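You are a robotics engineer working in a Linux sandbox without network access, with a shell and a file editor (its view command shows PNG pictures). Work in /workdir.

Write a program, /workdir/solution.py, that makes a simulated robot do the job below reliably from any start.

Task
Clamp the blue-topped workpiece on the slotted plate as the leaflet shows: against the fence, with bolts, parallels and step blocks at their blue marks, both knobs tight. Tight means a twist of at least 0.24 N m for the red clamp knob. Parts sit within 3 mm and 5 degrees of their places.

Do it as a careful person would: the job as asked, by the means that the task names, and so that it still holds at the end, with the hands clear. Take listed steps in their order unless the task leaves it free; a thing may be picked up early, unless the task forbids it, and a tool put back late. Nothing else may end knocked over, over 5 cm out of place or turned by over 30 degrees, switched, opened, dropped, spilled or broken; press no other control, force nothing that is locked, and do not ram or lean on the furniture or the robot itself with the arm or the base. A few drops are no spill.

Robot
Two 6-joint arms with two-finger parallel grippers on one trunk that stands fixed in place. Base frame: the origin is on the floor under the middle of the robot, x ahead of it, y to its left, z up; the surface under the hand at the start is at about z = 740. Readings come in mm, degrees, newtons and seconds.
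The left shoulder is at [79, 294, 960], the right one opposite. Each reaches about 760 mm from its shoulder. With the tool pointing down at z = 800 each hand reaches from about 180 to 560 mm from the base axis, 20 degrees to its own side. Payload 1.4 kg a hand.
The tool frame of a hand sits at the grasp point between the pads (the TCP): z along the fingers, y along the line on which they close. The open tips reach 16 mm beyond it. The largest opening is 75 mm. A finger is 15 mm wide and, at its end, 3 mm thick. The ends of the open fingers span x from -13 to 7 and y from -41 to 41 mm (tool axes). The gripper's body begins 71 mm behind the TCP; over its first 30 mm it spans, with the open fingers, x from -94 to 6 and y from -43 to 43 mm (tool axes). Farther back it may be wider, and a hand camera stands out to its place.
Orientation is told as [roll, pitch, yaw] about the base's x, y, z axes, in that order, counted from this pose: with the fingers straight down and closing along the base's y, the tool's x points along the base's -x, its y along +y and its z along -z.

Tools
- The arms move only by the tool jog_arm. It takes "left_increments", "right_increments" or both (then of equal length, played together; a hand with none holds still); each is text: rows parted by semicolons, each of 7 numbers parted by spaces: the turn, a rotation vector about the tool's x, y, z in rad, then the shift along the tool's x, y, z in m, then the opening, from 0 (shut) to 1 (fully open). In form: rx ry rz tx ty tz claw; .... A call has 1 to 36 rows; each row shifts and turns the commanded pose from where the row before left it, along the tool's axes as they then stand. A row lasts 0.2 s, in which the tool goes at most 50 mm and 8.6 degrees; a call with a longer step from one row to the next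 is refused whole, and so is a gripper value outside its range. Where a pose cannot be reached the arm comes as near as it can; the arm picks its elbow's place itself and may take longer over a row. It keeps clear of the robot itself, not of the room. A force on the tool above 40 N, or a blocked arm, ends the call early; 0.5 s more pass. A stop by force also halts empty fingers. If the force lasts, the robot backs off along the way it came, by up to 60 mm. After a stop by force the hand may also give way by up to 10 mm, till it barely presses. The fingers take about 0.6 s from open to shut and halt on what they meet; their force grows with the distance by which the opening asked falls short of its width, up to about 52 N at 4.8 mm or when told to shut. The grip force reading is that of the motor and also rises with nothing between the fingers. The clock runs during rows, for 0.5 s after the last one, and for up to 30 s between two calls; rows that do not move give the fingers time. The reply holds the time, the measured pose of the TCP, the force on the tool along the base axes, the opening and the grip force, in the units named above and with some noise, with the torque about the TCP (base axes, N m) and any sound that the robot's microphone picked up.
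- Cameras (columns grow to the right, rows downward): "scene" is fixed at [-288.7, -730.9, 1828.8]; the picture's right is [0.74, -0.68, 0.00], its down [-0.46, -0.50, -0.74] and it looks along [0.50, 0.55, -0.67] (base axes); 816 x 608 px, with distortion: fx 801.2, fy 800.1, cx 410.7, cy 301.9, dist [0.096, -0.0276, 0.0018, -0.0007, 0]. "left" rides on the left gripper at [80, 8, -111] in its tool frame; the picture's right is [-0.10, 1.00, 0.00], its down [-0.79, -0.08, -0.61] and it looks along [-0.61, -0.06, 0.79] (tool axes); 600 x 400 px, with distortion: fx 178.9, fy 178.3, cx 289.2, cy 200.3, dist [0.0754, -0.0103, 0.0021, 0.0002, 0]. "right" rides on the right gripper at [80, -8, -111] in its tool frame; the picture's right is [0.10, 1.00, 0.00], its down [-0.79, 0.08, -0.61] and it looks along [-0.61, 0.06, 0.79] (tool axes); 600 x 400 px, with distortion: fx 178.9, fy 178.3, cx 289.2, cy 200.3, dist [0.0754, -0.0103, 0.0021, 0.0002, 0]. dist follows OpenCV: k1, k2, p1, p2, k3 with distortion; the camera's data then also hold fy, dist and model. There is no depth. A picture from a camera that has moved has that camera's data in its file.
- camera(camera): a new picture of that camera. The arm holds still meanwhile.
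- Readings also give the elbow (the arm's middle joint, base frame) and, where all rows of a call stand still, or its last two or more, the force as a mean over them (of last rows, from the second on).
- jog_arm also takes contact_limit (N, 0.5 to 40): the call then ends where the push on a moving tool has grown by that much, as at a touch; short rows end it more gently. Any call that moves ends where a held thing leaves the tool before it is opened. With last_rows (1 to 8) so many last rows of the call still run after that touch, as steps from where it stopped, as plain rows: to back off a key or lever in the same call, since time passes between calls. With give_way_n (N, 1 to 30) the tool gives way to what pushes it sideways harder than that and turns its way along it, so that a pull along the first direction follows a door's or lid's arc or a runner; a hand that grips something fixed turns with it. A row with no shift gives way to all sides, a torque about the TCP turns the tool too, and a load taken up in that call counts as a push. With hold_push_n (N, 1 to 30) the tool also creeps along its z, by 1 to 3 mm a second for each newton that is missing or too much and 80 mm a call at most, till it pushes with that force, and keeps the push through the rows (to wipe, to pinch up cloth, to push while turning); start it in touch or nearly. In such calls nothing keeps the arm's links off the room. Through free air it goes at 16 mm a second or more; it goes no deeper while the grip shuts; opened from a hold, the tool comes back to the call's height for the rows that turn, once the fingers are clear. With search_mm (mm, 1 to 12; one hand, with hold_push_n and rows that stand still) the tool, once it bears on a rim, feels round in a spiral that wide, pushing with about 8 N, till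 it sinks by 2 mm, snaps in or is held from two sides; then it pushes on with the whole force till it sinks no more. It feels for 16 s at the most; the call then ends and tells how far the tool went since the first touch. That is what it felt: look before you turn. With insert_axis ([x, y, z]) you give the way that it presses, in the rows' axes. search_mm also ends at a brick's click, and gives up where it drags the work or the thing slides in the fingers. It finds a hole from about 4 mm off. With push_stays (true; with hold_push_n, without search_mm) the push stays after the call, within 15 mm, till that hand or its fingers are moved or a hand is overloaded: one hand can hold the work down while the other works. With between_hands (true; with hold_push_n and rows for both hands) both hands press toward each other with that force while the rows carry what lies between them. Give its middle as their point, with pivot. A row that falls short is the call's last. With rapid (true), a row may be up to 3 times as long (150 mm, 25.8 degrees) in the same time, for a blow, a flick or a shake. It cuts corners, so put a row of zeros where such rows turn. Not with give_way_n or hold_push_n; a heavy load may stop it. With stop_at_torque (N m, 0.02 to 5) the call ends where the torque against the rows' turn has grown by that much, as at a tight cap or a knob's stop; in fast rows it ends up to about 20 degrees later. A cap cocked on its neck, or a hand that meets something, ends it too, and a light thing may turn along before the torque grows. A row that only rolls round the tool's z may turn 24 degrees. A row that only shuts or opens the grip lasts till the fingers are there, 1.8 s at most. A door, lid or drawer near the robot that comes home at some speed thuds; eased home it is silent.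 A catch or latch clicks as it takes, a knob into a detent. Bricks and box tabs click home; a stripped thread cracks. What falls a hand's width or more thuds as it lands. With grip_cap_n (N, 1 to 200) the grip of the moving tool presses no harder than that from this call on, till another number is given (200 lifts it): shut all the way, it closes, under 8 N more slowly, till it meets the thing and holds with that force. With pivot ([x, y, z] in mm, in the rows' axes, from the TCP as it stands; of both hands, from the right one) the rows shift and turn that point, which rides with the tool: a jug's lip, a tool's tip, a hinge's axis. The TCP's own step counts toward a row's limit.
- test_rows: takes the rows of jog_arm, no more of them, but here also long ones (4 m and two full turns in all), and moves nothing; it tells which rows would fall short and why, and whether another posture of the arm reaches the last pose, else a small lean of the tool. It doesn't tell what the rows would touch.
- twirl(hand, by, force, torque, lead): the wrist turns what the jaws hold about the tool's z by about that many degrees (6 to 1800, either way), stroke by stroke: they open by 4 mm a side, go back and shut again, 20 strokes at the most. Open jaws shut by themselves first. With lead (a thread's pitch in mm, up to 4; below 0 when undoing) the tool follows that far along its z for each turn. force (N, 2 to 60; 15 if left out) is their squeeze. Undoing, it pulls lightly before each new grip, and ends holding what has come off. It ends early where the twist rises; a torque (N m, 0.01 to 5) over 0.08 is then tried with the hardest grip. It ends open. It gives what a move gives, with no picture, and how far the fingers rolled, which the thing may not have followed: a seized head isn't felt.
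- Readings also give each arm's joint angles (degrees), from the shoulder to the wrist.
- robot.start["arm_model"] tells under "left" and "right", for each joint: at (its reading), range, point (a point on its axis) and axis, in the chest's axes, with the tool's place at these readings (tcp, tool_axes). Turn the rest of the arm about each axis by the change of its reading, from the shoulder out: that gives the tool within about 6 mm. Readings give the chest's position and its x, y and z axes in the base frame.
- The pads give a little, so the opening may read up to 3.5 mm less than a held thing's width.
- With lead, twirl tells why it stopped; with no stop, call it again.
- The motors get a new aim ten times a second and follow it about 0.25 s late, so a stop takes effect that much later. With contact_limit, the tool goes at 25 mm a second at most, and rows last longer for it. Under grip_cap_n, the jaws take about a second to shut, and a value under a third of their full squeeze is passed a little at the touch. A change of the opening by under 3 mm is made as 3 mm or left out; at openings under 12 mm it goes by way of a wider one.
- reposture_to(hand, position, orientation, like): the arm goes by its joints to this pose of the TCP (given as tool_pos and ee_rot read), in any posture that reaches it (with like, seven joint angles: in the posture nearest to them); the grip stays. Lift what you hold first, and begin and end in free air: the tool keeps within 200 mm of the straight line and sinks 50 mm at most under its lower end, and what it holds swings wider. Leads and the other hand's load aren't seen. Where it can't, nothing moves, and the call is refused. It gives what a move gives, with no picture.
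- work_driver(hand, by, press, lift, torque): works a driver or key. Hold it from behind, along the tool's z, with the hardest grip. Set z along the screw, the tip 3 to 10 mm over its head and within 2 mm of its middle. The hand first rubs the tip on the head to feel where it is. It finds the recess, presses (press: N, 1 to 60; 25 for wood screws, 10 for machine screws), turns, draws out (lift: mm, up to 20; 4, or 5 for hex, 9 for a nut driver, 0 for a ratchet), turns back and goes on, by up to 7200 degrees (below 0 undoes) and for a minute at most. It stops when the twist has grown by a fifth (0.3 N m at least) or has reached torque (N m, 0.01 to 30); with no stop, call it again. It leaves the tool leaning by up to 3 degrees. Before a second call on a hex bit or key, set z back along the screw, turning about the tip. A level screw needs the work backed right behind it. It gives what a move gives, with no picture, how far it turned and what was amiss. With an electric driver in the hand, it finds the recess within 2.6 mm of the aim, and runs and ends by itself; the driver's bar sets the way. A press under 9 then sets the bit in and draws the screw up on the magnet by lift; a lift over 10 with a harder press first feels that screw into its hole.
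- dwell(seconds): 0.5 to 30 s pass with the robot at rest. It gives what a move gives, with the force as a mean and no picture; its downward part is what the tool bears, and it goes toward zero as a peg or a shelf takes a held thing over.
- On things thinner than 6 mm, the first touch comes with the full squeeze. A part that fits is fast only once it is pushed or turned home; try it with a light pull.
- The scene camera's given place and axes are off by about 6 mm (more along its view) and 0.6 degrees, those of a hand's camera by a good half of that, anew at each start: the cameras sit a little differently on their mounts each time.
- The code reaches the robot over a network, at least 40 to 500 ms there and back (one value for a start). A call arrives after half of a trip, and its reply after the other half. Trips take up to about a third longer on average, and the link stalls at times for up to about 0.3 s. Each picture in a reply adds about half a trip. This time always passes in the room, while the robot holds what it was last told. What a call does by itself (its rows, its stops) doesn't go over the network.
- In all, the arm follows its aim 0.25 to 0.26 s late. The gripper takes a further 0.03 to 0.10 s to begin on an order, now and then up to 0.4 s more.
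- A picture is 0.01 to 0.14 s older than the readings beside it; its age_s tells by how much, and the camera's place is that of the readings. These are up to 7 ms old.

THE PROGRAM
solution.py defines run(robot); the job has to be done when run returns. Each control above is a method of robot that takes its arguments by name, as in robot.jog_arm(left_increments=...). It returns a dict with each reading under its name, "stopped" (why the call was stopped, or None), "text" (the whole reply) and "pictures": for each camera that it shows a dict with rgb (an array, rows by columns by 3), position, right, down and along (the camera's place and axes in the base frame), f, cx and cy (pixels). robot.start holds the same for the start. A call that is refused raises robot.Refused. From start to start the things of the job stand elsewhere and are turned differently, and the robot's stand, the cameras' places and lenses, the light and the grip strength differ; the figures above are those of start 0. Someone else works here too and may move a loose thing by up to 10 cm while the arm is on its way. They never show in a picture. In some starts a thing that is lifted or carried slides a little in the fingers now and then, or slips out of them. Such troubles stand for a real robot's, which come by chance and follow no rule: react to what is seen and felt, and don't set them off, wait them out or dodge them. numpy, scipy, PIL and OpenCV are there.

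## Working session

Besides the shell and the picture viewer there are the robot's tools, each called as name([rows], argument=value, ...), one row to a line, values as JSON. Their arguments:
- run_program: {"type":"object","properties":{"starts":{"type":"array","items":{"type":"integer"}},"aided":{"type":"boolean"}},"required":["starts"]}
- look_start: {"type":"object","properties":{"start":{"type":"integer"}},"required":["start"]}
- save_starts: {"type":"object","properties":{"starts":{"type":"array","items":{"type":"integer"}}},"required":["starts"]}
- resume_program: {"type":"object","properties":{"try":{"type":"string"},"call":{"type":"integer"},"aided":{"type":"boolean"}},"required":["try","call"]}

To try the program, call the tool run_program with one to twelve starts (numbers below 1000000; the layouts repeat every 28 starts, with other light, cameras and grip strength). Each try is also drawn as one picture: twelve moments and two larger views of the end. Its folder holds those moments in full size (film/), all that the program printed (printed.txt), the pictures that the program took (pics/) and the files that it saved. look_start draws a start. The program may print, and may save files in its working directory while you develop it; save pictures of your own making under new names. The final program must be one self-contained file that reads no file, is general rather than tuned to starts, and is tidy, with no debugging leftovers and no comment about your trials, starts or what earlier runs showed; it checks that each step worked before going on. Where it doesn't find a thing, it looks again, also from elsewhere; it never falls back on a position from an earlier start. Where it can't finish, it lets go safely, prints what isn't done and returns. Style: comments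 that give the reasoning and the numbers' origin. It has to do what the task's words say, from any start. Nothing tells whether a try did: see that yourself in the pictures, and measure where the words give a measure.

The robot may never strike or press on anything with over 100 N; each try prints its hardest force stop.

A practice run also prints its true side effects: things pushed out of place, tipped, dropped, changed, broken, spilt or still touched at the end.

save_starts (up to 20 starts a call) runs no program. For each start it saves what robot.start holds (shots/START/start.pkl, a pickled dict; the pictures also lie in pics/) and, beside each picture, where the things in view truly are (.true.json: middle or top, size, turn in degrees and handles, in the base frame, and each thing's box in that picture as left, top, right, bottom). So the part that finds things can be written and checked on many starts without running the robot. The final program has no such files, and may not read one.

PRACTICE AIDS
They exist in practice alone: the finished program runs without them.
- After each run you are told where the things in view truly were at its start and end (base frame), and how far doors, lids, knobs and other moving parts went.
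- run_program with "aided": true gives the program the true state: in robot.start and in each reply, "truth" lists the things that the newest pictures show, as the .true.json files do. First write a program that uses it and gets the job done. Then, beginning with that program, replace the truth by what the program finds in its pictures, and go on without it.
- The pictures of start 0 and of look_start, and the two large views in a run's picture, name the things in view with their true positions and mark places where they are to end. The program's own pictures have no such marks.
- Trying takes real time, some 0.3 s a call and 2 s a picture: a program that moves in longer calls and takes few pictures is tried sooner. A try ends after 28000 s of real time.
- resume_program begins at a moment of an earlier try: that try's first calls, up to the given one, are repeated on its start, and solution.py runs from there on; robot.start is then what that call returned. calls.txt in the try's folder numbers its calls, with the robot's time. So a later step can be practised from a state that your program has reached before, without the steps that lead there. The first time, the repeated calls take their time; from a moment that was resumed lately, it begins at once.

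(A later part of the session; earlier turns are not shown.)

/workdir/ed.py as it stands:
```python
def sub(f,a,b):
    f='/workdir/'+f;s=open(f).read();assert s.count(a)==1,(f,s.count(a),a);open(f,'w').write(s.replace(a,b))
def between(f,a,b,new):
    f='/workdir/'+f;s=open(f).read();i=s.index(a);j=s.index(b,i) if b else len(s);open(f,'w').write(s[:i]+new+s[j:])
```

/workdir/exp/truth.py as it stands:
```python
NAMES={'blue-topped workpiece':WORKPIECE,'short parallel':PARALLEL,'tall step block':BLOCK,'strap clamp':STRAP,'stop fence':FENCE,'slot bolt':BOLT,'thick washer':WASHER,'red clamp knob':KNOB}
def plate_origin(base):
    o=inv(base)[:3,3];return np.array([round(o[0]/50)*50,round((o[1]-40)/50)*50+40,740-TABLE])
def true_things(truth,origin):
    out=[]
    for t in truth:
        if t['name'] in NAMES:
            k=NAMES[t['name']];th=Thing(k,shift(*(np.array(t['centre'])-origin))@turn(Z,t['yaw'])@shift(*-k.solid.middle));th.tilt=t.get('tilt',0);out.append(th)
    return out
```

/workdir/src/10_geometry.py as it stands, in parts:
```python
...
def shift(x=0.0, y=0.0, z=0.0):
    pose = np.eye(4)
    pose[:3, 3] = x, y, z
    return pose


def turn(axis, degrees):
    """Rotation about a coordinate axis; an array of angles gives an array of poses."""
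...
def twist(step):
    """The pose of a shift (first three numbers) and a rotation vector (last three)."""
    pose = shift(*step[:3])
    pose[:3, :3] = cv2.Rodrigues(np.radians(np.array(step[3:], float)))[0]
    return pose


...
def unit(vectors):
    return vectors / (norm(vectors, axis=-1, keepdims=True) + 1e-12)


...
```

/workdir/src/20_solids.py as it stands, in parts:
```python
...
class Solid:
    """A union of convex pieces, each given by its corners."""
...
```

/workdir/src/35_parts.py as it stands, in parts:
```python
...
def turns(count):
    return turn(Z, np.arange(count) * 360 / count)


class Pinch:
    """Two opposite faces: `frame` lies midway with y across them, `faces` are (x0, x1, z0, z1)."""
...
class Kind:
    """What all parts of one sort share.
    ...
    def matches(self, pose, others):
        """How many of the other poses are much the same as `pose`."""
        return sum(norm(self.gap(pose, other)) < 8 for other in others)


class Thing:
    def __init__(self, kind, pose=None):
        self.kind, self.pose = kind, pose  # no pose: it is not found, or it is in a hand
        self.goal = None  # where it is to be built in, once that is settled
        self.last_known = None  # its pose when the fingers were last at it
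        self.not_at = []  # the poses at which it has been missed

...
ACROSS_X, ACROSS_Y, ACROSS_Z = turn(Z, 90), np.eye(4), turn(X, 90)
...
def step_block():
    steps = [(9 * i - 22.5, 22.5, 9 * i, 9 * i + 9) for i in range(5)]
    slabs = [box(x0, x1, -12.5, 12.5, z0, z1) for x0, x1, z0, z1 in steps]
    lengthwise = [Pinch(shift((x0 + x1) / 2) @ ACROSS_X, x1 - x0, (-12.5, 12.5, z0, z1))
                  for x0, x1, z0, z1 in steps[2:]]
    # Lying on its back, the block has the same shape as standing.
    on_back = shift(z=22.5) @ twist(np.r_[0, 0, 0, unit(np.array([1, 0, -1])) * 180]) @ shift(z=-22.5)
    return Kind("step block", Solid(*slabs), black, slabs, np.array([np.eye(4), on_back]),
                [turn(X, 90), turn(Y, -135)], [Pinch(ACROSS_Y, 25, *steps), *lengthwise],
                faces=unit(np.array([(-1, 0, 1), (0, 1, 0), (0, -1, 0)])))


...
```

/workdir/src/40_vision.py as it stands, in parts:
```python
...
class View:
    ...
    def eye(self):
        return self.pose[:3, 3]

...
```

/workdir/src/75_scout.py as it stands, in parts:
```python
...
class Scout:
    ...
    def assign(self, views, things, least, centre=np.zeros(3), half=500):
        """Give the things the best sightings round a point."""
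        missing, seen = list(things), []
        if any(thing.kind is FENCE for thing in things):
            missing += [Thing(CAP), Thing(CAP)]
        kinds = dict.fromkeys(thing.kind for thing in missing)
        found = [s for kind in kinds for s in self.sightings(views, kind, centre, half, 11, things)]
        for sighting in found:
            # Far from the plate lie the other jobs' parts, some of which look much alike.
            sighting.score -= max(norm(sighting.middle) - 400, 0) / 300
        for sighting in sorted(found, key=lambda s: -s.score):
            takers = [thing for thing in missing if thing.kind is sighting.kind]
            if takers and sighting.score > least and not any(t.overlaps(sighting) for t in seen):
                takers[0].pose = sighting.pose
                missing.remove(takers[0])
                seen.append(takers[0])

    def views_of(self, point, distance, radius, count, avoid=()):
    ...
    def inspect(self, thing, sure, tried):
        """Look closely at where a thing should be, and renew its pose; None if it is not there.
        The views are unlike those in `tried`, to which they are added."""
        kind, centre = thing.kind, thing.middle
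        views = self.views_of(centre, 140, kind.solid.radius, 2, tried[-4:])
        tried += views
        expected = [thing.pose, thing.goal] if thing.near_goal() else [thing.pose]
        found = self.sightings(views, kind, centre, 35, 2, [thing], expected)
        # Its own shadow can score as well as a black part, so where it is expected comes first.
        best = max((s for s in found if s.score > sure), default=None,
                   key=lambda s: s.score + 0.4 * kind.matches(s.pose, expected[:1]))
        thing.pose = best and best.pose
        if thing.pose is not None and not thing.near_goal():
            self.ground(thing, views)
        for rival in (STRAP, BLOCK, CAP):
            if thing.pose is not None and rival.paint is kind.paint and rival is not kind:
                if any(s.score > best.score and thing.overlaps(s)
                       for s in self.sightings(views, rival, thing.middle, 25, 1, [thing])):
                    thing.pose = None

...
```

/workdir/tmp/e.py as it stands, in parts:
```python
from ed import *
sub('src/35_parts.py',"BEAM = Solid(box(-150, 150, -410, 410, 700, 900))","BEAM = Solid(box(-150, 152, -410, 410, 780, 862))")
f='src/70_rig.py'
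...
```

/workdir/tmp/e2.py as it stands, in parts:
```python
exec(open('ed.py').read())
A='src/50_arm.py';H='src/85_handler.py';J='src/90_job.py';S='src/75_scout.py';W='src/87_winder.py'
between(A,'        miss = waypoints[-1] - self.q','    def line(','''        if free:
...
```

```bash
cd /workdir && cat src/45_finder.py && cat src/70_rig.py
```

```text
# ---------------------------------------------------------------- finding things

def level_grid(x, y, cell, height):
    x, y = np.meshgrid(np.arange(*x, cell), np.arange(*y, cell), indexing="ij")
    return np.stack([x, y, np.full(x.shape, height)], -1).astype(float)


def mosaic(views, points, paint, others=()):
    """Mean paint at a sheet of points, the nearer views weighing more, and the total weight."""
    total, weight = np.zeros((2,) + points.shape[:2], np.float32)
    for view in views:
        distance = norm(points - view.eye, axis=-1)
        near = distance[::2, ::2] < 480  # every other cell will do for what is hidden
        near[near] = view.sees(points[::2, ::2][near], others)
        near = cv2.resize(np.uint8(near), distance.shape[::-1], interpolation=cv2.INTER_NEAREST)
        share = near * (200 / distance) ** 2
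        total += share * view.painted(points, paint)
        weight += share
    return total / np.maximum(weight, 1e-6), weight


def pattern_poses(image, points, pattern, headings):
    """For each heading the pose where a flat pattern(x, y) best fits the image; best first."""
    cell = points[1, 0, 0] - points[0, 0, 0]
    sheet = level_grid((-240, 241), (-240, 241), cell, 0)
    found = []
    for heading in headings:
        x, y, _ = np.moveaxis(apply(turn(Z, -heading), sheet), -1, 0)
        match = cv2.filter2D(image, -1, pattern(x, y).astype(np.float32),
                             borderType=cv2.BORDER_CONSTANT)
        best = np.unravel_index(match.argmax(), match.shape)
        found.append((match[best], shift(*points[best]) @ turn(Z, heading)))
    return [pose for _, pose in sorted(found, key=lambda item: -item[0])]


def plate_guesses(view):
    """Likely poses of the plate, from its pattern of red slots and pockets in a bright frame."""
    def pattern(x, y):
        x, y = abs(x), abs(y)
        sunk = (y > LAND_END) | (x < SLOT_HALF) | (abs(x - SLOT_PITCH) < SLOT_HALF)
        return (2.5 * (sunk & (x < RIM_X) & (y < RIM_Y))
                - ((x < RIM_X + RIM_WIDTH) & (y < RIM_Y + RIM_WIDTH)))

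    points = level_grid((-260, 300), (-400, 400), 2.5, 0)
    vivid, weight = mosaic([view], points, lambda red, blue, light: abs(red))
    vivid = np.where(weight > 0, vivid - np.median(vivid[weight > 0]), 0).clip(-0.3, 0.3)
    return pattern_poses(vivid, points, pattern, range(-24, 25, 4))[:4]


def table_brown(views):
    """The table's colour in a camera, from the strip that runs round the plate."""
    points = level_grid((-160, 190), (-200, 300), 8, TABLE).reshape(-1, 3)
    colours = [view.colours(view.project(points[view.sees(points, [(PLATE, np.eye(4))])])[None])[0]
               for view in views]
    return np.median(log_colour(np.vstack(colours)), 0)


def flat_doubt(pose, sideways, heading, height=0.5, lean=0.2):
    """A basis for Fit, for something that lies on a level surface."""
    return np.kron(np.eye(2), pose[:3, :3].T) * [sideways, sideways, height, lean, lean, heading]


def best_fit(views, shape, guesses, basis):
    fits = [Fit(views, shape, guess, basis) for guess in guesses]
    return max(fits, key=lambda fit: fit.support * min(fit.count, 300))


def pale_outline(views, height, margin, headings):
    """The pose of something paler than the table; margin(x, y) is the distance outside its edge."""
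    def pattern(x, y):
        distance = margin(x, y)
        return -np.sign(distance) * (abs(distance) < 9)

    points = level_grid((TABLE_FRONT, 300), (TABLE_RIGHT, TABLE_LEFT), 3, height)
    light, weight = mosaic(views, points, lambda red, blue, light: light, [(PLATE, np.eye(4))])
    seen = (weight > 0).astype(np.float32)
    around = cv2.GaussianBlur(light, (0, 0), 4) / (cv2.GaussianBlur(seen, (0, 0), 4) + 1e-6)
    # Clipping lets a long faint edge count for more than a short glaring one.
    return pattern_poses(seen * (light - around).clip(-0.08, 0.08), points, pattern, headings)[0]


def find_board(views):
    best = pale_outline(views, TABLE + 8, lambda x, y: np.maximum(abs(x) - 150, abs(y) - 62),
                        range(-90, 90, 3)) @ shift(z=-8)
    return best_fit(views, BOARD, best @ turns(2), flat_doubt(best, 3, 1.5))


def find_leaflet(views):
    """The leaflet's pose, from the foot of its 436 mm wide sheet."""
    return pale_outline(views, TABLE, lambda x, y: np.where(x < 15, np.maximum(-x, abs(y) - 218), 99),
                        range(-12, 13))


def stencil(pieces, size):
    """The cells that convex pieces (corners counted in cells from the middle) cover, and a band
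    round them."""
    inside = np.zeros((size, size), np.uint8)
    for piece in pieces:
        corners = ((piece + size // 2) * 16).astype(np.int32)
        cv2.fillConvexPoly(inside, cv2.convexHull(corners), 1, shift=4)
    band = cv2.dilate(inside, np.ones((7, 7), np.uint8)) - inside
    return inside.astype(np.float32), band.astype(np.float32)


def template(inside, band):
    return inside / (inside.sum() + 1) - band / (band.sum() + 1)


class Window:
    """How much of a paint one view shows on a small screen that stands at `centre` and faces it."""

    SIZE = 72

    def __init__(self, view, centre, half, paint, others):
        self.eye, self.centre, self.cell = view.eye, centre, 2 * half / self.SIZE
        self.ahead = unit(centre - view.eye)
        right = unit(np.cross(view.pose[:3, 1], self.ahead))
        self.axes = np.array([right, np.cross(self.ahead, right)])
        steps = (np.indices((self.SIZE,) * 2)[::-1].transpose(1, 2, 0) - self.SIZE // 2) * self.cell
        points = centre + steps @ self.axes
        # Only what is well in front of the screen can hide the part.
        nearer = points[::2, ::2].reshape(-1, 3)
        nearer = nearer + 0.4 * half * unit(view.eye - nearer)
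        coarse = view.sees(nearer, others).reshape(self.SIZE // 2, -1)
        self.open = np.kron(coarse, np.ones((2, 2))).astype(np.float32)
        self.paint = view.painted(points, paint)

    def silhouette(self, pieces, pose):
        rays = [apply(pose, piece) - self.eye for piece in pieces]
        scale = norm(self.centre - self.eye) / self.cell
        return stencil([scale * r @ self.axes.T / (r @ self.ahead)[:, None] for r in rays], self.SIZE)

    def contrast(self, pieces, pose):
        """Paint inside the silhouette less paint around it, and the share that is in sight."""
        inside, band = self.silhouette(pieces, pose)
        seen = [(area * self.open).sum() + 1 for area in (inside, band)]
        means = [(area * self.open * self.paint).sum() / n for area, n in zip((inside, band), seen)]
        return means[0] - means[1], (seen[0] - 1) / (inside.sum() + 1)

    def slide(self, pieces, pose):
        """The best contrast within 10 cells of the pose, and the pose moved there on its level."""
        image = np.pad(self.open * (self.paint - 0.3), 10)
        match = cv2.matchTemplate(image, template(*self.silhouette(pieces, pose)), cv2.TM_CCORR)
        _, score, _, best = cv2.minMaxLoc(match)
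        ray = self.centre - self.eye + (np.array(best) - 10) * self.cell @ self.axes
        moved = self.eye + ray * (self.centre - self.eye)[2] / min(ray[2], -1) - self.centre
        return score, shift(*moved) @ pose


class Sighting:
    """A guess at a part's pose, refined and scored in the views that show it best."""

    def __init__(self, views, kind, guess, basis, others, odds=0.0):
        self.views = views = closest_views(views, kind.middle(guess), others)
        # The guess may be turned about the part's middle rather than about its foot.
        swing = np.cross(kind.solid.middle, np.radians(basis[3:]), axisb=0, axisc=0)
        self.fit = Fit(views, kind.solid, guess, basis + np.vstack([swing, 0 * swing]), others)
        self.kind, self.pose, self.middle = kind, self.fit.pose, kind.middle(self.fit.pose)
        self.contrast = paint_contrast(views, kind.patch(self.pose), kind.paint, self.pose, others)
        if kind.shiny:
            self.contrast += 0.5 * paint_contrast(views, kind.shiny, bright_steel, self.pose, others)
        # Most parts stand upright, so other attitudes must be clearly better to win; most of all
        # one that leans with nothing known to lean on, or whose sides hardly show.
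        if kind.levelled(self.pose)[1] > 6:
            gap = min(solid.distance(apply(inv(pose) @ self.pose, kind.skin)).min() for solid, pose in others)
            odds -= (0.1 if gap < 6 else 0.19) + 0.12 * (kind.painted is None)
        elif (self.pose @ kind.symmetry)[:, Z, Z].max() < 0.9:
            odds -= 0.08
        self.score = self.contrast + self.fit.support + odds


def closest_views(views, point, others, count=3):
    around = point + 8 * np.vstack([np.eye(3), -np.eye(2, 3)])
    ranked = sorted((norm(view.eye - point) / view.sees(around, others).mean().clip(1e-3), i)
                    for i, view in enumerate(views))
    return [views[i] for cost, i in ranked[:count] if cost < min(600, 2.2 * ranked[0][0])]


def paint_contrast(views, patch, paint, pose, others):
    corners = apply(pose, np.vstack(patch))
    half = 1.2 * norm(corners - corners.mean(0), axis=1).max() + 6
    results = [Window(view, corners.mean(0), half, paint, others).contrast(patch, pose)
               for view in views]
    return sum(c * share for c, share in results) / max(sum(share for _, share in results), 0.6)


def crowding(views, kind, pose, others):
    """The share of the table round a part that is covered by unknown things."""
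    reach = kind.solid.radius + 14
    points = level_grid((-reach, reach), (-reach, reach), 3, TABLE) + kind.middle(pose) * [1, 1, 0]
    gap = norm(points[:, :, None, :2] - apply(pose, kind.skin)[::3, :2], axis=-1).min(-1)
    covered, weight = mosaic(views, points, not_table, [*others, (kind.solid, pose)])
    ring = (gap > 5) & (gap < 14) & (weight > 0)
    return (covered[ring].sum() + 5) / (ring.sum() + 25)


def paint_spots(views, paint, patch, attitudes, points, others, count):
    """Places on a sheet of points where the paint looks like the patch does from above."""
    image, weight = mosaic(views, points, paint, others)
    image = np.where(weight > 0, image, 0.3).astype(np.float32)
    cell = points[1, 0, 0] - points[0, 0, 0]
    outlines = [[apply(pose, piece)[:, 1::-1] / cell for piece in patch] for pose in attitudes]
    match = np.max([cv2.filter2D(image, -1, template(*stencil(o, 45))) for o in outlines], 0)
    # Tall parts smear when views are merged, so a plain blot of their size counts as well.
    width = np.ptp(np.vstack(outlines[0]), axis=0).min()
    match += cv2.GaussianBlur(image, (0, 0), width / 3) - cv2.GaussianBlur(image, (0, 0), 1.5 * width)
    peak = (match >= cv2.dilate(match, np.ones((15, 15), np.uint8))) & (match > 0.2)
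    peak &= cv2.erode(np.uint8(weight > 0), np.ones((3, 3), np.uint8)) > 0
    return points[peak][np.argsort(-match[peak])[:count]]


def pose_guesses(views, kind, ground, others, spots):
    """Poses on the sheet of points `ground` whose silhouettes fit the kind's paint; best first."""
    guesses = []
    for rest in kind.rests:
        patch = kind.patch(rest)
        offset = apply(rest, np.vstack(patch)).mean(0)
        alike = (rest @ kind.symmetry @ inv(rest))[:, 2, 2] > 0.99
        attitudes = turn(Z, np.arange(0, 360 / alike.sum(), 9)) @ shift(*-offset) @ rest
        sheet = ground + [0, 0, offset[2]]
        for spot in paint_spots(views, kind.paint, patch, attitudes, sheet, others, spots):
            for view in closest_views(views, spot, others, 1):
                window = Window(view, spot, 1.2 * kind.solid.radius + 8, kind.paint, others)
                slid = [window.slide(patch, pose) for pose in shift(*spot) @ attitudes]
                scores, poses = map(np.array, zip(*slid))
                scores *= (scores >= np.roll(scores, 1)) & (scores >= np.roll(scores, -1))
                for i in np.argsort(-scores)[:min(2, (scores > 0.25).sum())]:
                    near = closest_views(views, kind.middle(poses[i]), others)
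                    guesses.append((paint_contrast(near, patch, kind.paint, poses[i], others), poses[i]))
    return [pose for _, pose in sorted(guesses, key=lambda guess: -guess[0])]


def find(views, kind, ground, others, spots, expected=(), seats=()):
    """Sightings of parts of a kind, each at a place of its own; the best first.

    `expected` are poses from earlier sightings, `seats` those that a socket or peg prescribes.
    """
    guesses = [*expected, *pose_guesses(views, kind, ground, others, spots)[:6 + spots]]
    found = [Sighting(views, kind, pose, flat_doubt(pose, 2.5, 4, 2), others) for pose in guesses]
    for pose in [s.pose for s in sorted(found, key=lambda s: -s.score)[:4]]:
        # A part may also lean on something, or lie higher.
        free = Sighting(views, kind, pose, flat_doubt(pose, 3, 4, 4, 9), others)
        level, lean = kind.levelled(free.pose)
        found += [Sighting(views, kind, level, flat_doubt(level, 2, 2, 2), others)] + [free] * int(lean > 6)
        # A knob's silhouette hardly tells which way its lobes point.
        if kind is KNOB:
            found += [Sighting(views, kind, turned, flat_doubt(turned, 2.5, 4, 2), others)
                      for turned in pose @ turn(Z, [-15, 15] if abs(pose[Z, Z]) > 0.99 else [22.5])]
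    found += [Sighting(views, kind, pose, flat_doubt(pose, 1.5, 1, 1), others, 0.25) for pose in seats]
    apart = []
    for sighting in sorted(found, key=lambda sighting: -sighting.score):
        if all(norm(sighting.middle - other.middle) > 16 for other in apart):
            apart.append(sighting)
    return apart


# ---------------------------------------------------------------- looking and getting about

PARKED = np.array([-35.0, 0.0, 100.0, 75.0, 90.0, -30.0])  # out to the arm's own side
CRUISE = TABLE + 46  # above any part that someone may have put in the way


def hand_poses(headings, tilts):
    """Tool orientations with level closing axis: turned about z, then the fingers tipped forward."""
    pairs = grid(headings, tilts)
    return turn(Z, pairs[:, 0]) @ FINGERS_DOWN @ turn(Y, -pairs[:, 1]), pairs


def body_room(q):
    """By how many mm the hand stays out of the robot's guard round its beam and its shoulder,
    and its camera away from the upper arm."""
    tool = forward(q, 1)
    balls = apply(tool, GUARD_BALLS[:, :3])
    beam = norm((balls[..., ::2] - [140, 850]).clip(0), axis=-1)
    post = norm((balls - SHOULDER + [0, 0, 60]).clip([-np.inf, -np.inf, 0]), axis=-1) - 60
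    upper_arm = shift(*SHOULDER) @ turn(Z, -q[..., 0]) @ shift(SHOULDER_OFFSET) @ turn(Y, q[..., 1])
    camera = (inv(upper_arm) @ tool @ CAMERA_MOUNT[1])[..., :3, 3]
    camera[..., Z] -= camera[..., Z].clip(-60, UPPER_ARM)
    return np.minimum((np.minimum(beam, post) - GUARD_BALLS[:, 3]).min(-1), norm(camera, axis=-1) - 95)


def comfort(q, slack=0):
    """A cost that grows near the joints' limits; infinite where the arm has no room to trim,
    is nearly straight, or comes too close to the robot itself."""
    room = np.minimum(joint_room(q), np.nan_to_num(q[..., 2], nan=0) - 25)
    cost, sound = np.full(room.shape, np.inf), room > 3 - slack
    cost[sound] = np.where(body_room(q[sound]) > -slack, 8 / np.maximum(room[sound], 3), np.inf)
    return cost


def stretch(q):
    """From 0 to 1, how nearly straight the arm is; then it jerks by 3 mm instead of 1."""
    return ramp(np.nan_to_num(q[..., 2]), 55, 35)


def joint_path(waypoints):
    """Points about two degrees apart on the straight joint moves through the waypoints."""
    return np.vstack([np.linspace(a, b, int(abs(b - a).max() / 2) + 2)
                      for a, b in zip(waypoints, waypoints[1:])])


class Rig:
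    """The two arms with their cameras, and the bench as far as it is known."""

    def __init__(self, robot):
        self.arms = [Arm(robot, "left"), Arm(robot, "right")]
        self.bench = Bench()

    def other(self, arm):
        return self.arms[arm is self.arms[0]]

    def snap(self, arm, search=False):
        """Take a picture and, where it shows enough of the plate, calibrate the arm by it."""
        picture, model = arm.picture(), arm.model

        def plate_in_camera(state):
            return inv(model.tool(arm.q, arm.play, state) @ model.mount(state))

        def view():
            blockers = hand_blockers(arm.tool, arm.width + 0.4 if arm.load else arm.opening)
            return View(picture, inv(plate_in_camera(model.state)), blockers, arm.brown)

        others = self.bench.solids()[1:]
        if arm.load:
            others.append((arm.load.kind.solid, arm.tool @ arm.hold))
        first = view()
        if search:
            loose = np.diag([6, 6, 10, 3, 3, 2.0])
            fit = best_fit([first], PLATE_MARKS, plate_guesses(first), loose)
            fit = Fit([first], PLATE_MARKS, fit.pose, loose)
        else:
            fit = Fit([first], PLATE_MARKS, np.eye(4), 1.5 * model.doubt(plate_in_camera), others)
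        locked = fit.count > 150 and fit.support > 0.5
        if locked:
            model.absorb(plate_in_camera, inv(first.pose) @ fit.pose, fit.information)
        result = view()
        result.locked, result.plate = locked, fit
        return result

    def see_fingers(self, arm):
        """Find how the camera sits on its mount, from the fingers' outline."""
        model = arm.model

        def hand_in_camera(state):
            return inv(model.mount(state))

        view = View(arm.picture(), model.mount())
        basis = 1.5 * model.doubt(hand_in_camera)
        fit = Fit([view], finger_marks(arm.opening), np.eye(4), basis)
        if fit.support > 0.5:
            model.absorb(hand_in_camera, inv(view.pose) @ fit.pose, fit.information)

    def calibrate(self, arm):
        """Find the plate, then learn the arm's errors from views of it all round."""
        self.other(arm).follow([PARKED], 34)
        for x, y in ((330, 130), (300, 40), (380, 200), (260, 130)):
            arm.follow([backward(shift(x, arm.side * y, 965) @ FINGERS_DOWN, arm.side)], 34)
            arm.synchronise()
            for opening in (25, MAX_OPENING):
                arm.grip(opening)
                self.see_fingers(arm)
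            if self.snap(arm, search=True).locked:
                break
        else:
            raise Mishap("the slotted plate was not found")
        self.bench.fixtures[BEAM] = arm.model.base()
        views = []
        for heading, tilt, distance in ((0, 20, 270), (-25, 35, 250), (-60, 20, 230),
                                        (35, 15, 220), (-20, 50, 200)):
            for view in self.look(arm, (0, 0, 0), distance, heading=heading * arm.side, tilt=tilt):
                views.append(view if view.locked else self.snap(arm, search=True))
        arm.brown[:] = table_brown(views)

    def room(self, arm, relief, tools, headroom):
        """Sideways room of the hand and its load."""
        room = relief.hand_room(tools, arm.opening, headroom)
        if arm.load:
            room = np.minimum(room, relief.room(apply(tools @ arm.hold, arm.load.kind.skin), headroom))
        return room

    def rise(self, arm, q, height):
        """Waypoints from q upward; aslant where the arm cannot go straight up."""
        tool = arm.model.tool(q)
        inward = unit((arm.shoulder - tool[:3, 3]) * [1, 1, 0])
        for slant in (0, 0.4, -0.4, 0.9, -0.9):
            offsets = np.outer(np.linspace(0, height, height // 25 + 2), slant * inward + [0, 0, 1])
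            path = arm.joints(np.array([shift(*offset) @ tool for offset in offsets[1:]]))
            if np.isfinite(comfort(path, 2)).all():
                return list(path)
        return []

    def route(self, arm, goal):
        """The lowest way to the joint angles `goal` that has room, or else the roomiest."""
        relief, options = self.bench.relief(floor=CRUISE), []
        between = np.r_[(arm.q[0] + goal[0]) / 2, 10, 95, 70, 90, (arm.q[5] + goal[5]) / 2]
        for height, detour in [(h, []) for h in (0, 20, 45, 75, 110, 160)] + [(75, [between])]:
            up, down = ([q, *self.rise(arm, q, height)] if height else [q] for q in (arm.q, goal))
            path = joint_path([up[-1], *detour, down[-1]])
            room = self.room(arm, relief, arm.model.tool(path), 7)
            # Each end has been judged by itself, so only the way between them counts.
            away = np.minimum(abs(path - arm.q).max(1), abs(path - goal).max(1)) > 1.5
            faults = (room[away] < 5).sum() + 3 * np.isinf(comfort(path[away], 3)).sum()
            options.append((faults, [*up[1:], *detour, *down[::-1]]))
            if not faults:
                break
        return min(options, key=lambda option: option[0])[1]

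    def travel(self, arm, goal):
        """Go to the joint angles `goal`, with the other arm out of the way."""
        if goal is not PARKED and abs(self.other(arm).q - PARKED).max() > 10:
            self.travel(self.other(arm), PARKED)
        arm.follow(self.route(arm, goal), 34)
        arm.synchronise()

    def viewpoint(self, arm, point, distance, radius=40, heading=None, tilt=0, avoid=()):
        """Joint angles from which the camera sees `point` clear of the fingers, or None.

        The line of sight is about `tilt` from the vertical, and unlike those of the views in
        `avoid`.
        """
        poses, pairs = hand_poses(np.arange(-180, 180, 15), np.arange(-30, 61, 10))
        # Between the picture's upper edge and the fingertips there are 44 degrees of free sight.
        half = min(np.degrees(np.arctan(radius / distance)), 21)
        down = np.tan(np.radians(np.linspace(half - 5, 35 - half, 3)))
        rays = unit(np.array([(-x, y, 1) for x in down for y in (-0.45, 0, 0.45)]))
        mount = arm.model.mount()[:3, 3]
        tools = np.repeat(poses, len(rays), 0)
        pairs, rays = np.repeat(pairs, len(rays), 0), np.tile(rays, (len(poses), 1))
        sight = np.einsum("nij,nj->ni", tools[:, :3, :3], rays)
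        tools[:, :3, 3] = point - distance * sight - tools[:, :3, :3] @ mount
        q = arm.joints(tools)
        cost = comfort(q) + arm.distrust(q) + abs(np.nan_to_num(q) - arm.q).max(1) / 120 + abs(rays[:, 1])
        cost += abs(np.degrees(np.arccos(-sight[:, 2].clip(-1, 1))) - tilt) / 15
        if heading is not None:
            cost += abs((pairs[:, 0] - heading + 180) % 360 - 180) / 20
        for view in avoid:
            cost += 4 * np.exp(-(norm(sight - unit(point - view.eye), axis=1) / 0.5) ** 2)
        for solid, pose in self.bench.fixtures.items():
            eyes = apply(inv(pose), point - distance * sight)
            middle, front = apply(inv(pose), point + [[0, 0, 5], [-radius / 2, 0, 5]])
            cost[solid.hides(eyes, middle)] += np.inf if solid is BEAM else 2
            cost[solid.hides(eyes, front)] += 4 if solid is BEAM else 2
        best = np.argsort(cost)[:min(300, np.isfinite(cost).sum())]
        best = best[self.room(arm, self.bench.relief(floor=CRUISE), tools[best], 10) >= 12]
        return q[best[0]] if len(best) else None

    def look(self, arm, point, distance, **wishes):
        """A list with one view of the point; it is empty where the arm has no view of it."""
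        for extra in (0, 30, 70, 130):
            q = self.viewpoint(arm, np.array(point, float), distance + extra, **wishes)
            if q is not None:
                with contextlib.suppress(Mishap):  # an arm that is stopped tries from farther off
                    self.travel(arm, q)
                    return [self.snap(arm)]
        return []
```

```bash
cd /workdir && cat sv.py && cat t_insp.py && ls runs | grep 039 | head -20
```

```text
# usage: sv.py run half what n...   what: kind name (zoom on the nearest known thing/load), overlays all known things
from dev import *
run,half,what=sys.argv[1],float(sys.argv[2]),sys.argv[3]
L,get=runviews(run);ims=[]
for n in map(int,sys.argv[4:]):
    v=get(n);s=v.info;items=[(KIND[k].solid,p) for k,p in s['things'] if p is not None]
    if s['load']: items.append((KIND[s['load']].solid,s['tool']@s['hold']))
    c=[KIND[k].middle(p) for k,p in s['things'] if p is not None and k.startswith(what)]
    if what=='load': p=KIND[s['load']].middle(s['tool']@s['hold'])
    elif what=='tcp': p=s['tool'][:3,3]
    elif ',' in what: p=np.array(eval(what),float)
    else: p=min(c,key=lambda m:norm(m-s['tool'][:3,3]))
    if half==0: ims.append(full(v));continue
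    ims+=[label(zoom(v,p,half,380)[0],n),over(v,p,half,items,380,items)]
tile(ims,4 if half else 3)
from dev import *
import re,types
exec(open('/workdir/exp/truth.py').read())
def bench_at(s):
    b=Bench()
    for t,(n,p) in zip(b.things,s['things']): t.pose=p
    for n,k in(('board',BOARD),('leaflet',LEAFLET)):
        if s['fixtures'][n] is not None: b.fixtures[k]=s['fixtures'][n]
    return b
if __name__=='__main__':
 for run in sys.argv[1:]:
  L,get=runviews(run);o=plate_origin(L['snaps'][-1]['base']);T=true_things(L['truth'],o)
  txt=open(f'runs/{run}/dbg.txt').read();last=None
  def rep(s):
    t=min((t for t in T if t.kind is s.kind),key=lambda t:norm(t.middle-s.middle));e=s.kind.gap(t.pose,s.pose)
    return '%.2f(%.2f+%.2f)'%(s.score,s.contrast,s.fit.support)+('[%.0f %.0f%s]'%(norm(t.middle-s.middle),norm(e[3:]),' T%d'%t.tilt if t.tilt else '') if norm(t.middle-s.middle)<20 else 'X(%d,%d)'%tuple(s.middle[:2]))
  n0=int(re.search(r'sightings bolt \[\d+, \d+, (\d+)\]',txt).group(1))
  views=[get(s['n']) for s in L['snaps'] if s['n']<=n0 and s['brown'].any()]
  b=bench_at(L['snaps'][-1]);sc=Scout(types.SimpleNamespace(bench=b))
  for k in Bench.PARTS:
    t0=time.time();S=sc.sightings(views,k,np.zeros(3),500,6,b.things);print(run[4:],'%-10s %.1fs'%(k.name,time.time()-t0),' | '.join(rep(s) for s in S[:Bench.PARTS[k]+1]))
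  for m in re.finditer(r'sightings ([a-z ]+) \[(\d+), (\d+)\].*\n  inspect.*?\(([-\d.]+) ([-\d.]+)',txt):
    k=KIND[m.group(1)];vs=[get(int(m.group(i))) for i in(2,3)];b=bench_at(vs[0].info);sc=Scout(types.SimpleNamespace(bench=b))
    t=min((t for t in b.things if t.kind is k and t.pose is not None),key=lambda t:norm(t.pose[:2,3]-[float(m.group(4)),float(m.group(5))]))
    S=sc.sightings(vs,k,t.middle,35,2,[t],[t.pose]);print('    close',k.name,' | '.join(rep(s) for s in S[:2]))
039_start58
039_start59
039_start60
039_start61
039_start62
039_start65
039_start68
039_start72
039_start74
039_start76
039_start81
039_start82
```

```bash
cd /workdir && export OMP_NUM_THREADS=1 && python - <<'E'
from ed import *
sub('src/35_parts.py','''    # Lying on its back, the block has the same shape as standing.
    on_back = shift(z=22.5) @ twist(np.r_[0, 0, 0, unit(np.array([1, 0, -1])) * 180]) @ shift(z=-22.5)
    return Kind("step block", Solid(*slabs), black, slabs, np.array([np.eye(4), on_back]),
                [turn(X, 90), turn(Y, -135)], [Pinch(ACROSS_Y, 25, *steps), *lengthwise],
''','''    # On its back the block would look just as it does standing, so it is never turned that way.
    return Kind("step block", Solid(*slabs), black, slabs, turns(1),
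                [turn(X, 90), turn(X, -90), turn(Y, -135)], [Pinch(ACROSS_Y, 25, *steps), *lengthwise],
''')
E
python build.py exp/truth.py exp/log.py; grep -nE "sightings step block|inspect step" runs/039_start60/dbg.txt | cut -c1-250 | head -30; grep -n "snap 19[2378]" runs/039_start60/dbg.txt | cut -c1-200; python sv.py 039_start60 60 " 300,283,-8" 192 193 197 198
```

```text
31:   sightings step block [24, 25, 26] 0.67+0.76 [304. 283.  -8.] | 0.74+0.38 [119. 169.  -8.] | 0.68+0.31 [145. 254. -27.] | 0.60+0.33 [ 21. 221. -26.]
42:   sightings step block [27, 28] 0.19+0.22 [ 124. -255.   -5.] | 0.24+0.22 [ 134. -277.    0.]
202:   sightings step block [59, 60] 0.31+0.10 [-128.  -25.  -10.] | 0.23+0.10 [-126.  -17.  -27.]
256:   sightings step block [72, 73] 
630:   sightings step block [163, 164] 0.76+0.31 [118. 171.  -7.] | 0.50+0.21 [112. 176. -23.] | 0.42+0.10 [125. 189. -23.]
632:  inspect step block (118.0 170.8 -29.9 yaw 134.4 tilt 0.3) err [1.1 0.7 0.6] yaw 0 cpu 73
667:   sightings step block [172, 173] 0.70+0.43 [-125.  -79.   -6.] | 0.53+0.24 [-117.  -83.  -25.] | 0.36+0.06 [-135.  -78.  -24.]
669:  inspect step block (-124.6 -79.6 -29.8 yaw -28.6 tilt 0.2) err [-0.7 -0.6  0.7] yaw 1 cpu 79
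752:   sightings step block [192, 193] 0.36+0.51 [302. 283.  -9.] | 0.36+0.06 [298. 292. -23.] | 0.28+0.07 [298. 275. -25.] | 0.19+0.04 [286. 289.  -7.]
753:  inspect step block None  cpu 83
757:   sightings step block [194, 195, 196] 0.57+0.38 [303. 284.  -8.] | 0.54+0.23 [308. 280. -26.] | 0.49+0.13 [292. 274. -19.] | 0.45+0.06 [150. 286.  -8.]
760:   sightings step block [197, 198] 0.38+0.39 [301. 284.  -8.] | 0.46+0.06 [286. 300. -18.] | 0.41+0.07 [303. 292. -23.]
761:  inspect step block None  cpu 87
765:   sightings step block [199, 200, 201] 0.47+0.34 [302. 283.  -7.] | 0.38+0.07 [159. 273. -17.] | 0.29+0.07 [148. 280.  -7.] | 0.35+0.07 [292. 294. -25.]
776:   sightings step block [209, 210, 211] 0.55+0.25 [144. 248.  -8.] | 0.45+0.06 [293. 286.  -7.] | 0.48+0.12 [299. 275. -18.] | 0.37+0.21 [  90. -471.  -22.]
779:   sightings step block [212, 213] 0.23+0.14 [147. 251.   4.]
780:  inspect step block None  cpu 96
794:   sightings step block [224, 225, 226] 0.54+0.32 [145. 251.  -8.] | 0.55+0.17 [ 25. 237.  -8.] | 0.50+0.12 [ 23. 214.  -7.] | 0.57+0.28 [309. 281. -27.]
797:   sightings step block [227, 228] 0.40+0.22 [143. 246.  -7.]
798:  inspect step block None  cpu 105
810:   sightings step block [236, 237, 238] 0.55+0.20 [ 20. 213.  -6.] | 0.57+0.17 [143. 246.  -8.] | 0.47+0.24 [ 20. 239.  -6.] | 0.60+0.10 [300. 292. -18.]
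813:   sightings step block [239, 240] 0.48+0.22 [ 20. 213.  -7.]
814:  inspect step block None  cpu 113
828:   sightings step block [251, 252, 253] 0.57+0.25 [144. 245.  -9.] | 0.59+0.25 [307. 279. -26.] | 0.50+0.33 [-210.  114.   -6.] | 0.47+0.07 [295. 274.  -5.]
831:   sightings step block [254, 255] 
832:  inspect step block None  cpu 121
843:   sightings step block [263, 264, 265] 0.54+0.19 [143. 246.  -8.] | 0.52+0.13 [ 19. 238. -10.] | 0.49+0.21 [303. 283.  -9.] | 0.52+0.22 [305. 281. -26.]
846:   sightings step block [266, 267] 
847:  inspect step block None  cpu 129
861:   sightings step block [278, 279, 280] 0.63+0.32 [309. 281. -27.] | 0.56+0.28 [144. 245.  -8.] | 0.58+0.19 [290. 273. -17.] | 0.48+0.24 [300. 282.  -6.]
750:    snap 192 l t=1077 plate n=0 s=0.00 UNLOCKED
751:    snap 193 l t=1080 plate n=0 s=0.00 UNLOCKED
758:    snap 197 l t=1108 plate n=0 s=0.00 UNLOCKED
759:    snap 198 l t=1110 plate n=0 s=0.00 UNLOCKED
```

View /workdir/tmp/t.png

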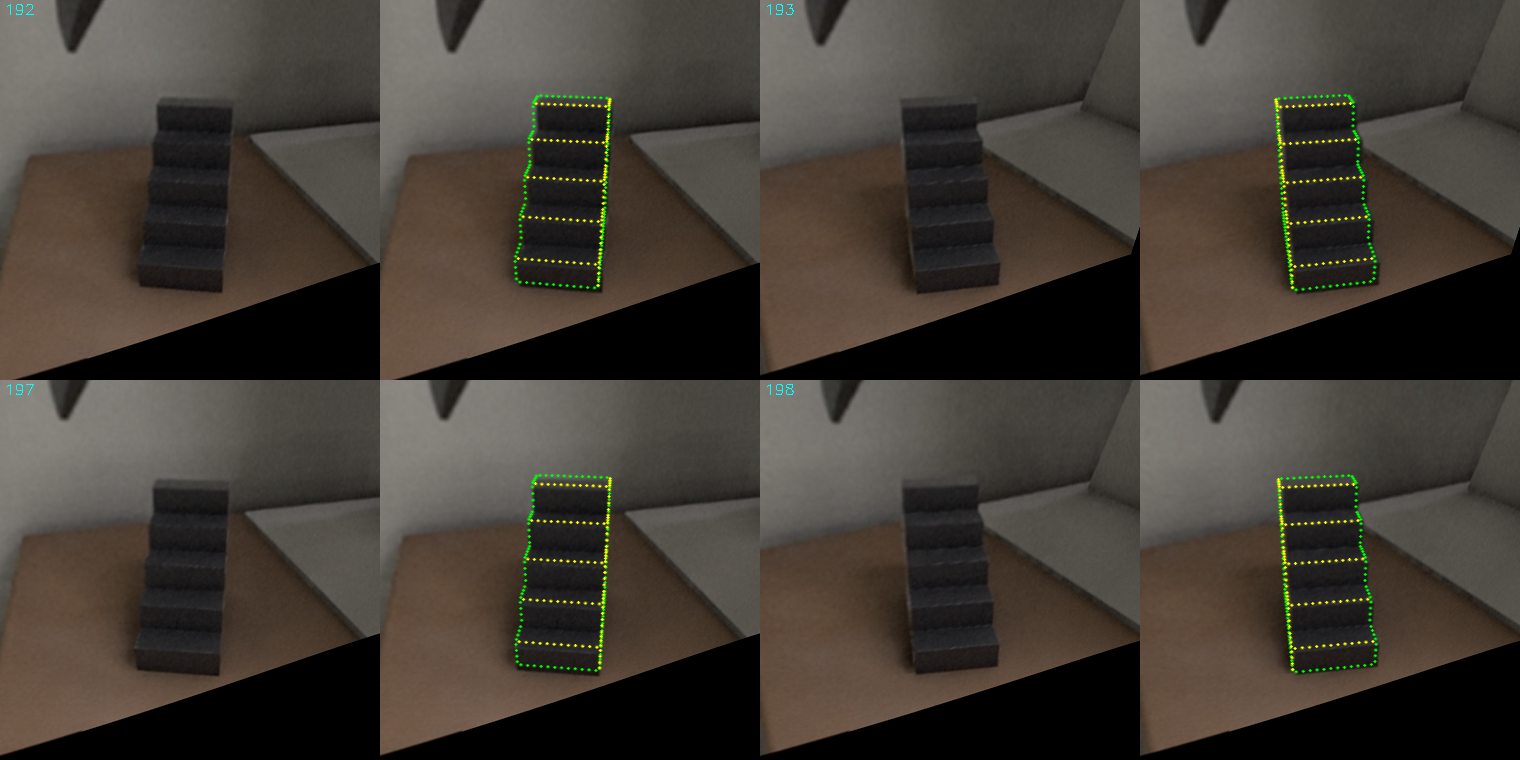

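```bash
cd /workdir && export OMP_NUM_THREADS=1 && python - <<'E'
from ed import *
sub('src/35_parts.py','''        self.last_known = None  # its pose when the fingers were last at it
''','''        self.last_known = None  # its pose when it was last seen clearly or handled
''')
sub('src/75_scout.py','''                takers[0].pose = sighting.pose
''','''                takers[0].pose = sighting.pose
                if sighting.score > self.CLEAR:
                    takers[0].last_known = sighting.pose
''')
sub('src/75_scout.py','''        # Its own shadow can score as well as a black part, so where it is expected comes first.
        best = max((s for s in found if s.score > sure), default=None,
                   key=lambda s: s.score + 0.4 * kind.matches(s.pose, expected[:1]))
''','''        # Where it is known to have been, less proof will do; it may lie against a dark background.
        known = [] if thing.last_known is None else [thing.last_known]
        found = [s for s in found if s.score + 0.2 * kind.matches(s.pose, known) > sure]
        # Its own shadow can score as well as a black part, so where it is expected comes first.
        best = max(found, default=None, key=lambda s: s.score + 0.4 * kind.matches(s.pose, expected[:1]))
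''')
E
python build.py exp/truth.py exp/log.py; cat t_plan.py; time python t_plan.py 4 9 6 19 23 16 2>&1 | cut -c1-220
```

```text
from dev import *
import types
exec(open('/workdir/exp/truth.py').read())
ORG=pickle.load(open('/workdir/tmp/origins.pkl','rb'));ORG.update({1:(450,90),2:(450,40),4:(400,90),15:(450,-10),17:(450,-10),18:(450,-110),25:(500,-60)})
def fake(s):
    d=pickle.load(open(f'shots/{s}/start.pkl','rb'));rig=Rig(types.SimpleNamespace(start=d))
    th={}
    for c in('scene','left','right'):
        for t in json.load(open(f'shots/{s}/pics/000_{c}.true.json'))['things']: th[t['name'],tuple(t['centre'])]=t
    o=np.array([*ORG[s],740-TABLE]);b=rig.bench
    for a in rig.arms: a.model.state[:3]=Calibration.ROUGH_PLATE[:3,3]-o
    b.things=[t for t in true_things(th.values(),o) if t.middle[1]<400]
    for t in b.things:
        if t.tilt>170: t.pose=shift(*t.middle)@turn(X,180)@shift(*-t.kind.solid.middle)
        elif t.tilt: t.pose=shift(*t.middle)@t.pose@inv(shift(*t.pose[:3,3]))@inv(t.pose)@shift(*t.pose[:3,3])@np.eye(4) if 0 else shift(*t.middle)@(shift(*-t.pose[:3,3])@t.pose)@turn(X,t.tilt)@shift(*-t.kind.solid.middle)
    B=[t for t in b.things if t.kind is BOLT]
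    b.fixtures[BOARD]=shift(*(B[0].pose[:3,3]+B[1].pose[:3,3])/2)@(shift(*-B[0].pose[:3,3])@B[0].pose)@turn(Z,90)@shift(-110,0,-8)
    b.fixtures[LEAFLET]=shift(213,0,TABLE);b.zones={};b.fixtures[BEAM]=rig.arms[0].model.base()
    return rig
def tilt(t): return np.degrees(np.arccos(-t[2,2]))
def head(t): return np.degrees(np.arctan2(-t[0,1],t[1,1]))
if __name__=='__main__':
    G=[(BOLT,shift(0,43,SLOT_FLOOR)@turn(Z,90)),(BOLT,shift(0,-43,SLOT_FLOOR)@turn(Z,90)),(FENCE,shift(32,0,-10)@turn(Z,90))]
    G+=[(PARALLEL,shift(-11.5,20*s,0)@turn(Z,90)) for s in(-1,1)]+[(WORKPIECE,shift(0,0,16)@turn(Z,90))]
    for k,y,z in((BLOCK,78.3,0),(STRAP,54.3,36),(WASHER,43,46),(KNOB,43,64)): G+=[(k,shift(0,y*s,z)@turn(Z,90*s)) for s in(-1,1)]
    for s in map(int,sys.argv[1:]):
        rig=fake(s);out=[];t0=time.time()
        for k,g in G:
            T=[t for t in rig.bench.things if t.kind is k and t.goal is None]
            if not T: continue
            t=T[0];t.goal=g;txt=k.name[:4]
            for n in range(4):
                moves=[shift(y=d) for d in np.linspace(-118-g[1,3],0,4)[:-1]] if k is BOLT else [g@turn(Z,-45)@inv(g),g@turn(Z,-90)@inv(g)] if k is KNOB else []
                target=Stop(rig,k,g@k.symmetry,rig.bench.relief([t]),moves,15 if k is KNOB else 40)
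                try: m=plan(rig,t,target)
                except Mishap as e: txt+=' FAIL';break
                txt+=' %s%.1f[w%.0f %.0f>%.0f]'%(m.arm.name[0],m.cost,m.width,tilt(m.start@inv(m.hold)),tilt(m.end@inv(m.hold)))
                t.pose=m.end
                if m.target is target: break
            t.pose=g;out.append(txt)
        print(s,'%.0fs'%(time.time()-t0),' | '.join(out),flush=True)
4 10s bolt r2.1[w8 22>22] | bolt r1.4[w8 15>15] | fenc r2.3[w14 22>22] | para l3.2[w10 22>22] | para l3.2[w10 22>22] | work l2.0[w50 0>0] | step l4.1[w27 0>0] l1.3[w25 8>8] | step l7.5[w25 45>45] l1.6[w25 0>0] | stra l1.
9 5s bolt r2.9[w8 38>38] | bolt r2.1[w8 30>30] | fenc r5.7[w14 46>45] | para r3.1[w10 22>22] | para l3.1[w10 22>22] | work l2.8[w50 22>22] | step l8.1[w25 30>30] r2.8[w25 15>15] | step l8.5[w18 60>60] | stra l3.5[w24 30>
6 6s bolt r2.0[w8 22>22] | bolt r2.1[w8 30>30] | fenc r2.3[w56 23>23] | para l3.4[w10 30>30] | para l3.2[w10 22>22] | work r3.8[w50 23>23] | step l7.4[w25 38>38] r1.6[w25 0>0] | step l6.2[w27 52>52] | stra l3.4[w24 0>0] 
19 12s bolt r1.7[w8 22>22] | bolt r1.7[w8 22>22] | fenc r9.2[w56 0>0] r7.2[w56 38>52] r1.9[w14 15>15] | para l3.1[w10 22>22] | para l4.6[w10 15>15] | work l2.7[w50 15>15] | step l6.0[w25 45>45] | step l8.6[w27 60>60] | s
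23 9s bolt r1.8[w8 22>22] | bolt r1.7[w8 22>22] | fenc r1.8[w14 15>15] | para l3.5[w10 38>38] | para r3.2[w10 22>22] | work r2.7[w50 0>0] | step l6.2[w27 30>30] r1.6[w25 0>0] | step l5.4[w27 52>52] | stra l4.2[w24 45>45]
16 5s bolt r2.1[w8 22>22] | bolt r1.8[w8 22>22] | fenc r3.4[w56 30>30] | para r3.1[w10 22>22] | para l3.1[w10 22>22] | work l3.9[w50 23>23] | step l7.0[w27 30>30] r2.1[w25 0>0] | step l6.2[w27 52>52] | stra l4.0[w24 38>3
real	0m47.834s
user	0m45.512s
sys	0m1.907s
```

```bash
cd /workdir && for r in runs/03[3-9]_start*; do n=$(grep -cE "HALT" $r/dbg.txt); [ $n -gt 0 ] && { echo "$r"; grep -E "HALT" $r/dbg.txt | cut -c1-170; }; done | head -70
```

```text
runs/039_start60
  !! HALT the left arm was stopped (stopped in row 6 (left hand): the held thing left the tool; the commanded pose is now the measured one) [-18.17  70.67  46.79  19.    
  !! HALT the left arm was stopped (stopped in row 9 (left hand): the held thing left the tool; the commanded pose is now the measured one) [  2.09  28.79 110.81  38.72  
runs/039_start65
  !! HALT the left arm was stopped (stopped in row 12 (left hand): the force on the tool passed its limit at 40 N (the readings are from after the stop); the commanded po
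  !! HALT the left arm was stopped (stopped in row 1 (left hand): the force on the tool passed its limit at 40 N (the readings are from after the stop); the commanded pos
  !! HALT the left arm was stopped (stopped in row 2 (left hand): the force on the tool passed its limit at 40 N (the readings are from after the stop); the commanded pos
runs/039_start72
  !! HALT the left arm fell short of its aim [ 35.62  50.71  58.9   62.7  109.9   35.41] ["left joints allow a turn about the tool's z of: [160.0, -80.0]"]
runs/039_start81
  !! HALT the right arm was stopped (stopped in row 6 (right hand): the held thing left the tool; the commanded pose is now the measured one) [ 17.1   46.52  71.89  21.88
runs/039_start82
  !! HALT the right arm was stopped (out of reach) [ 64.31  50.69  78.71  45.32  65.81 -72.51] ["right hand out of reach, approached as far as the arm can: row 2 (row 2: grep: runs/034_start26/dbg.txt: No such file or directory
bash: [: -gt: unary operator expected
grep: runs/038_start33/dbg.txt: No such file or directory
bash: [: -gt: unary operator expected
```

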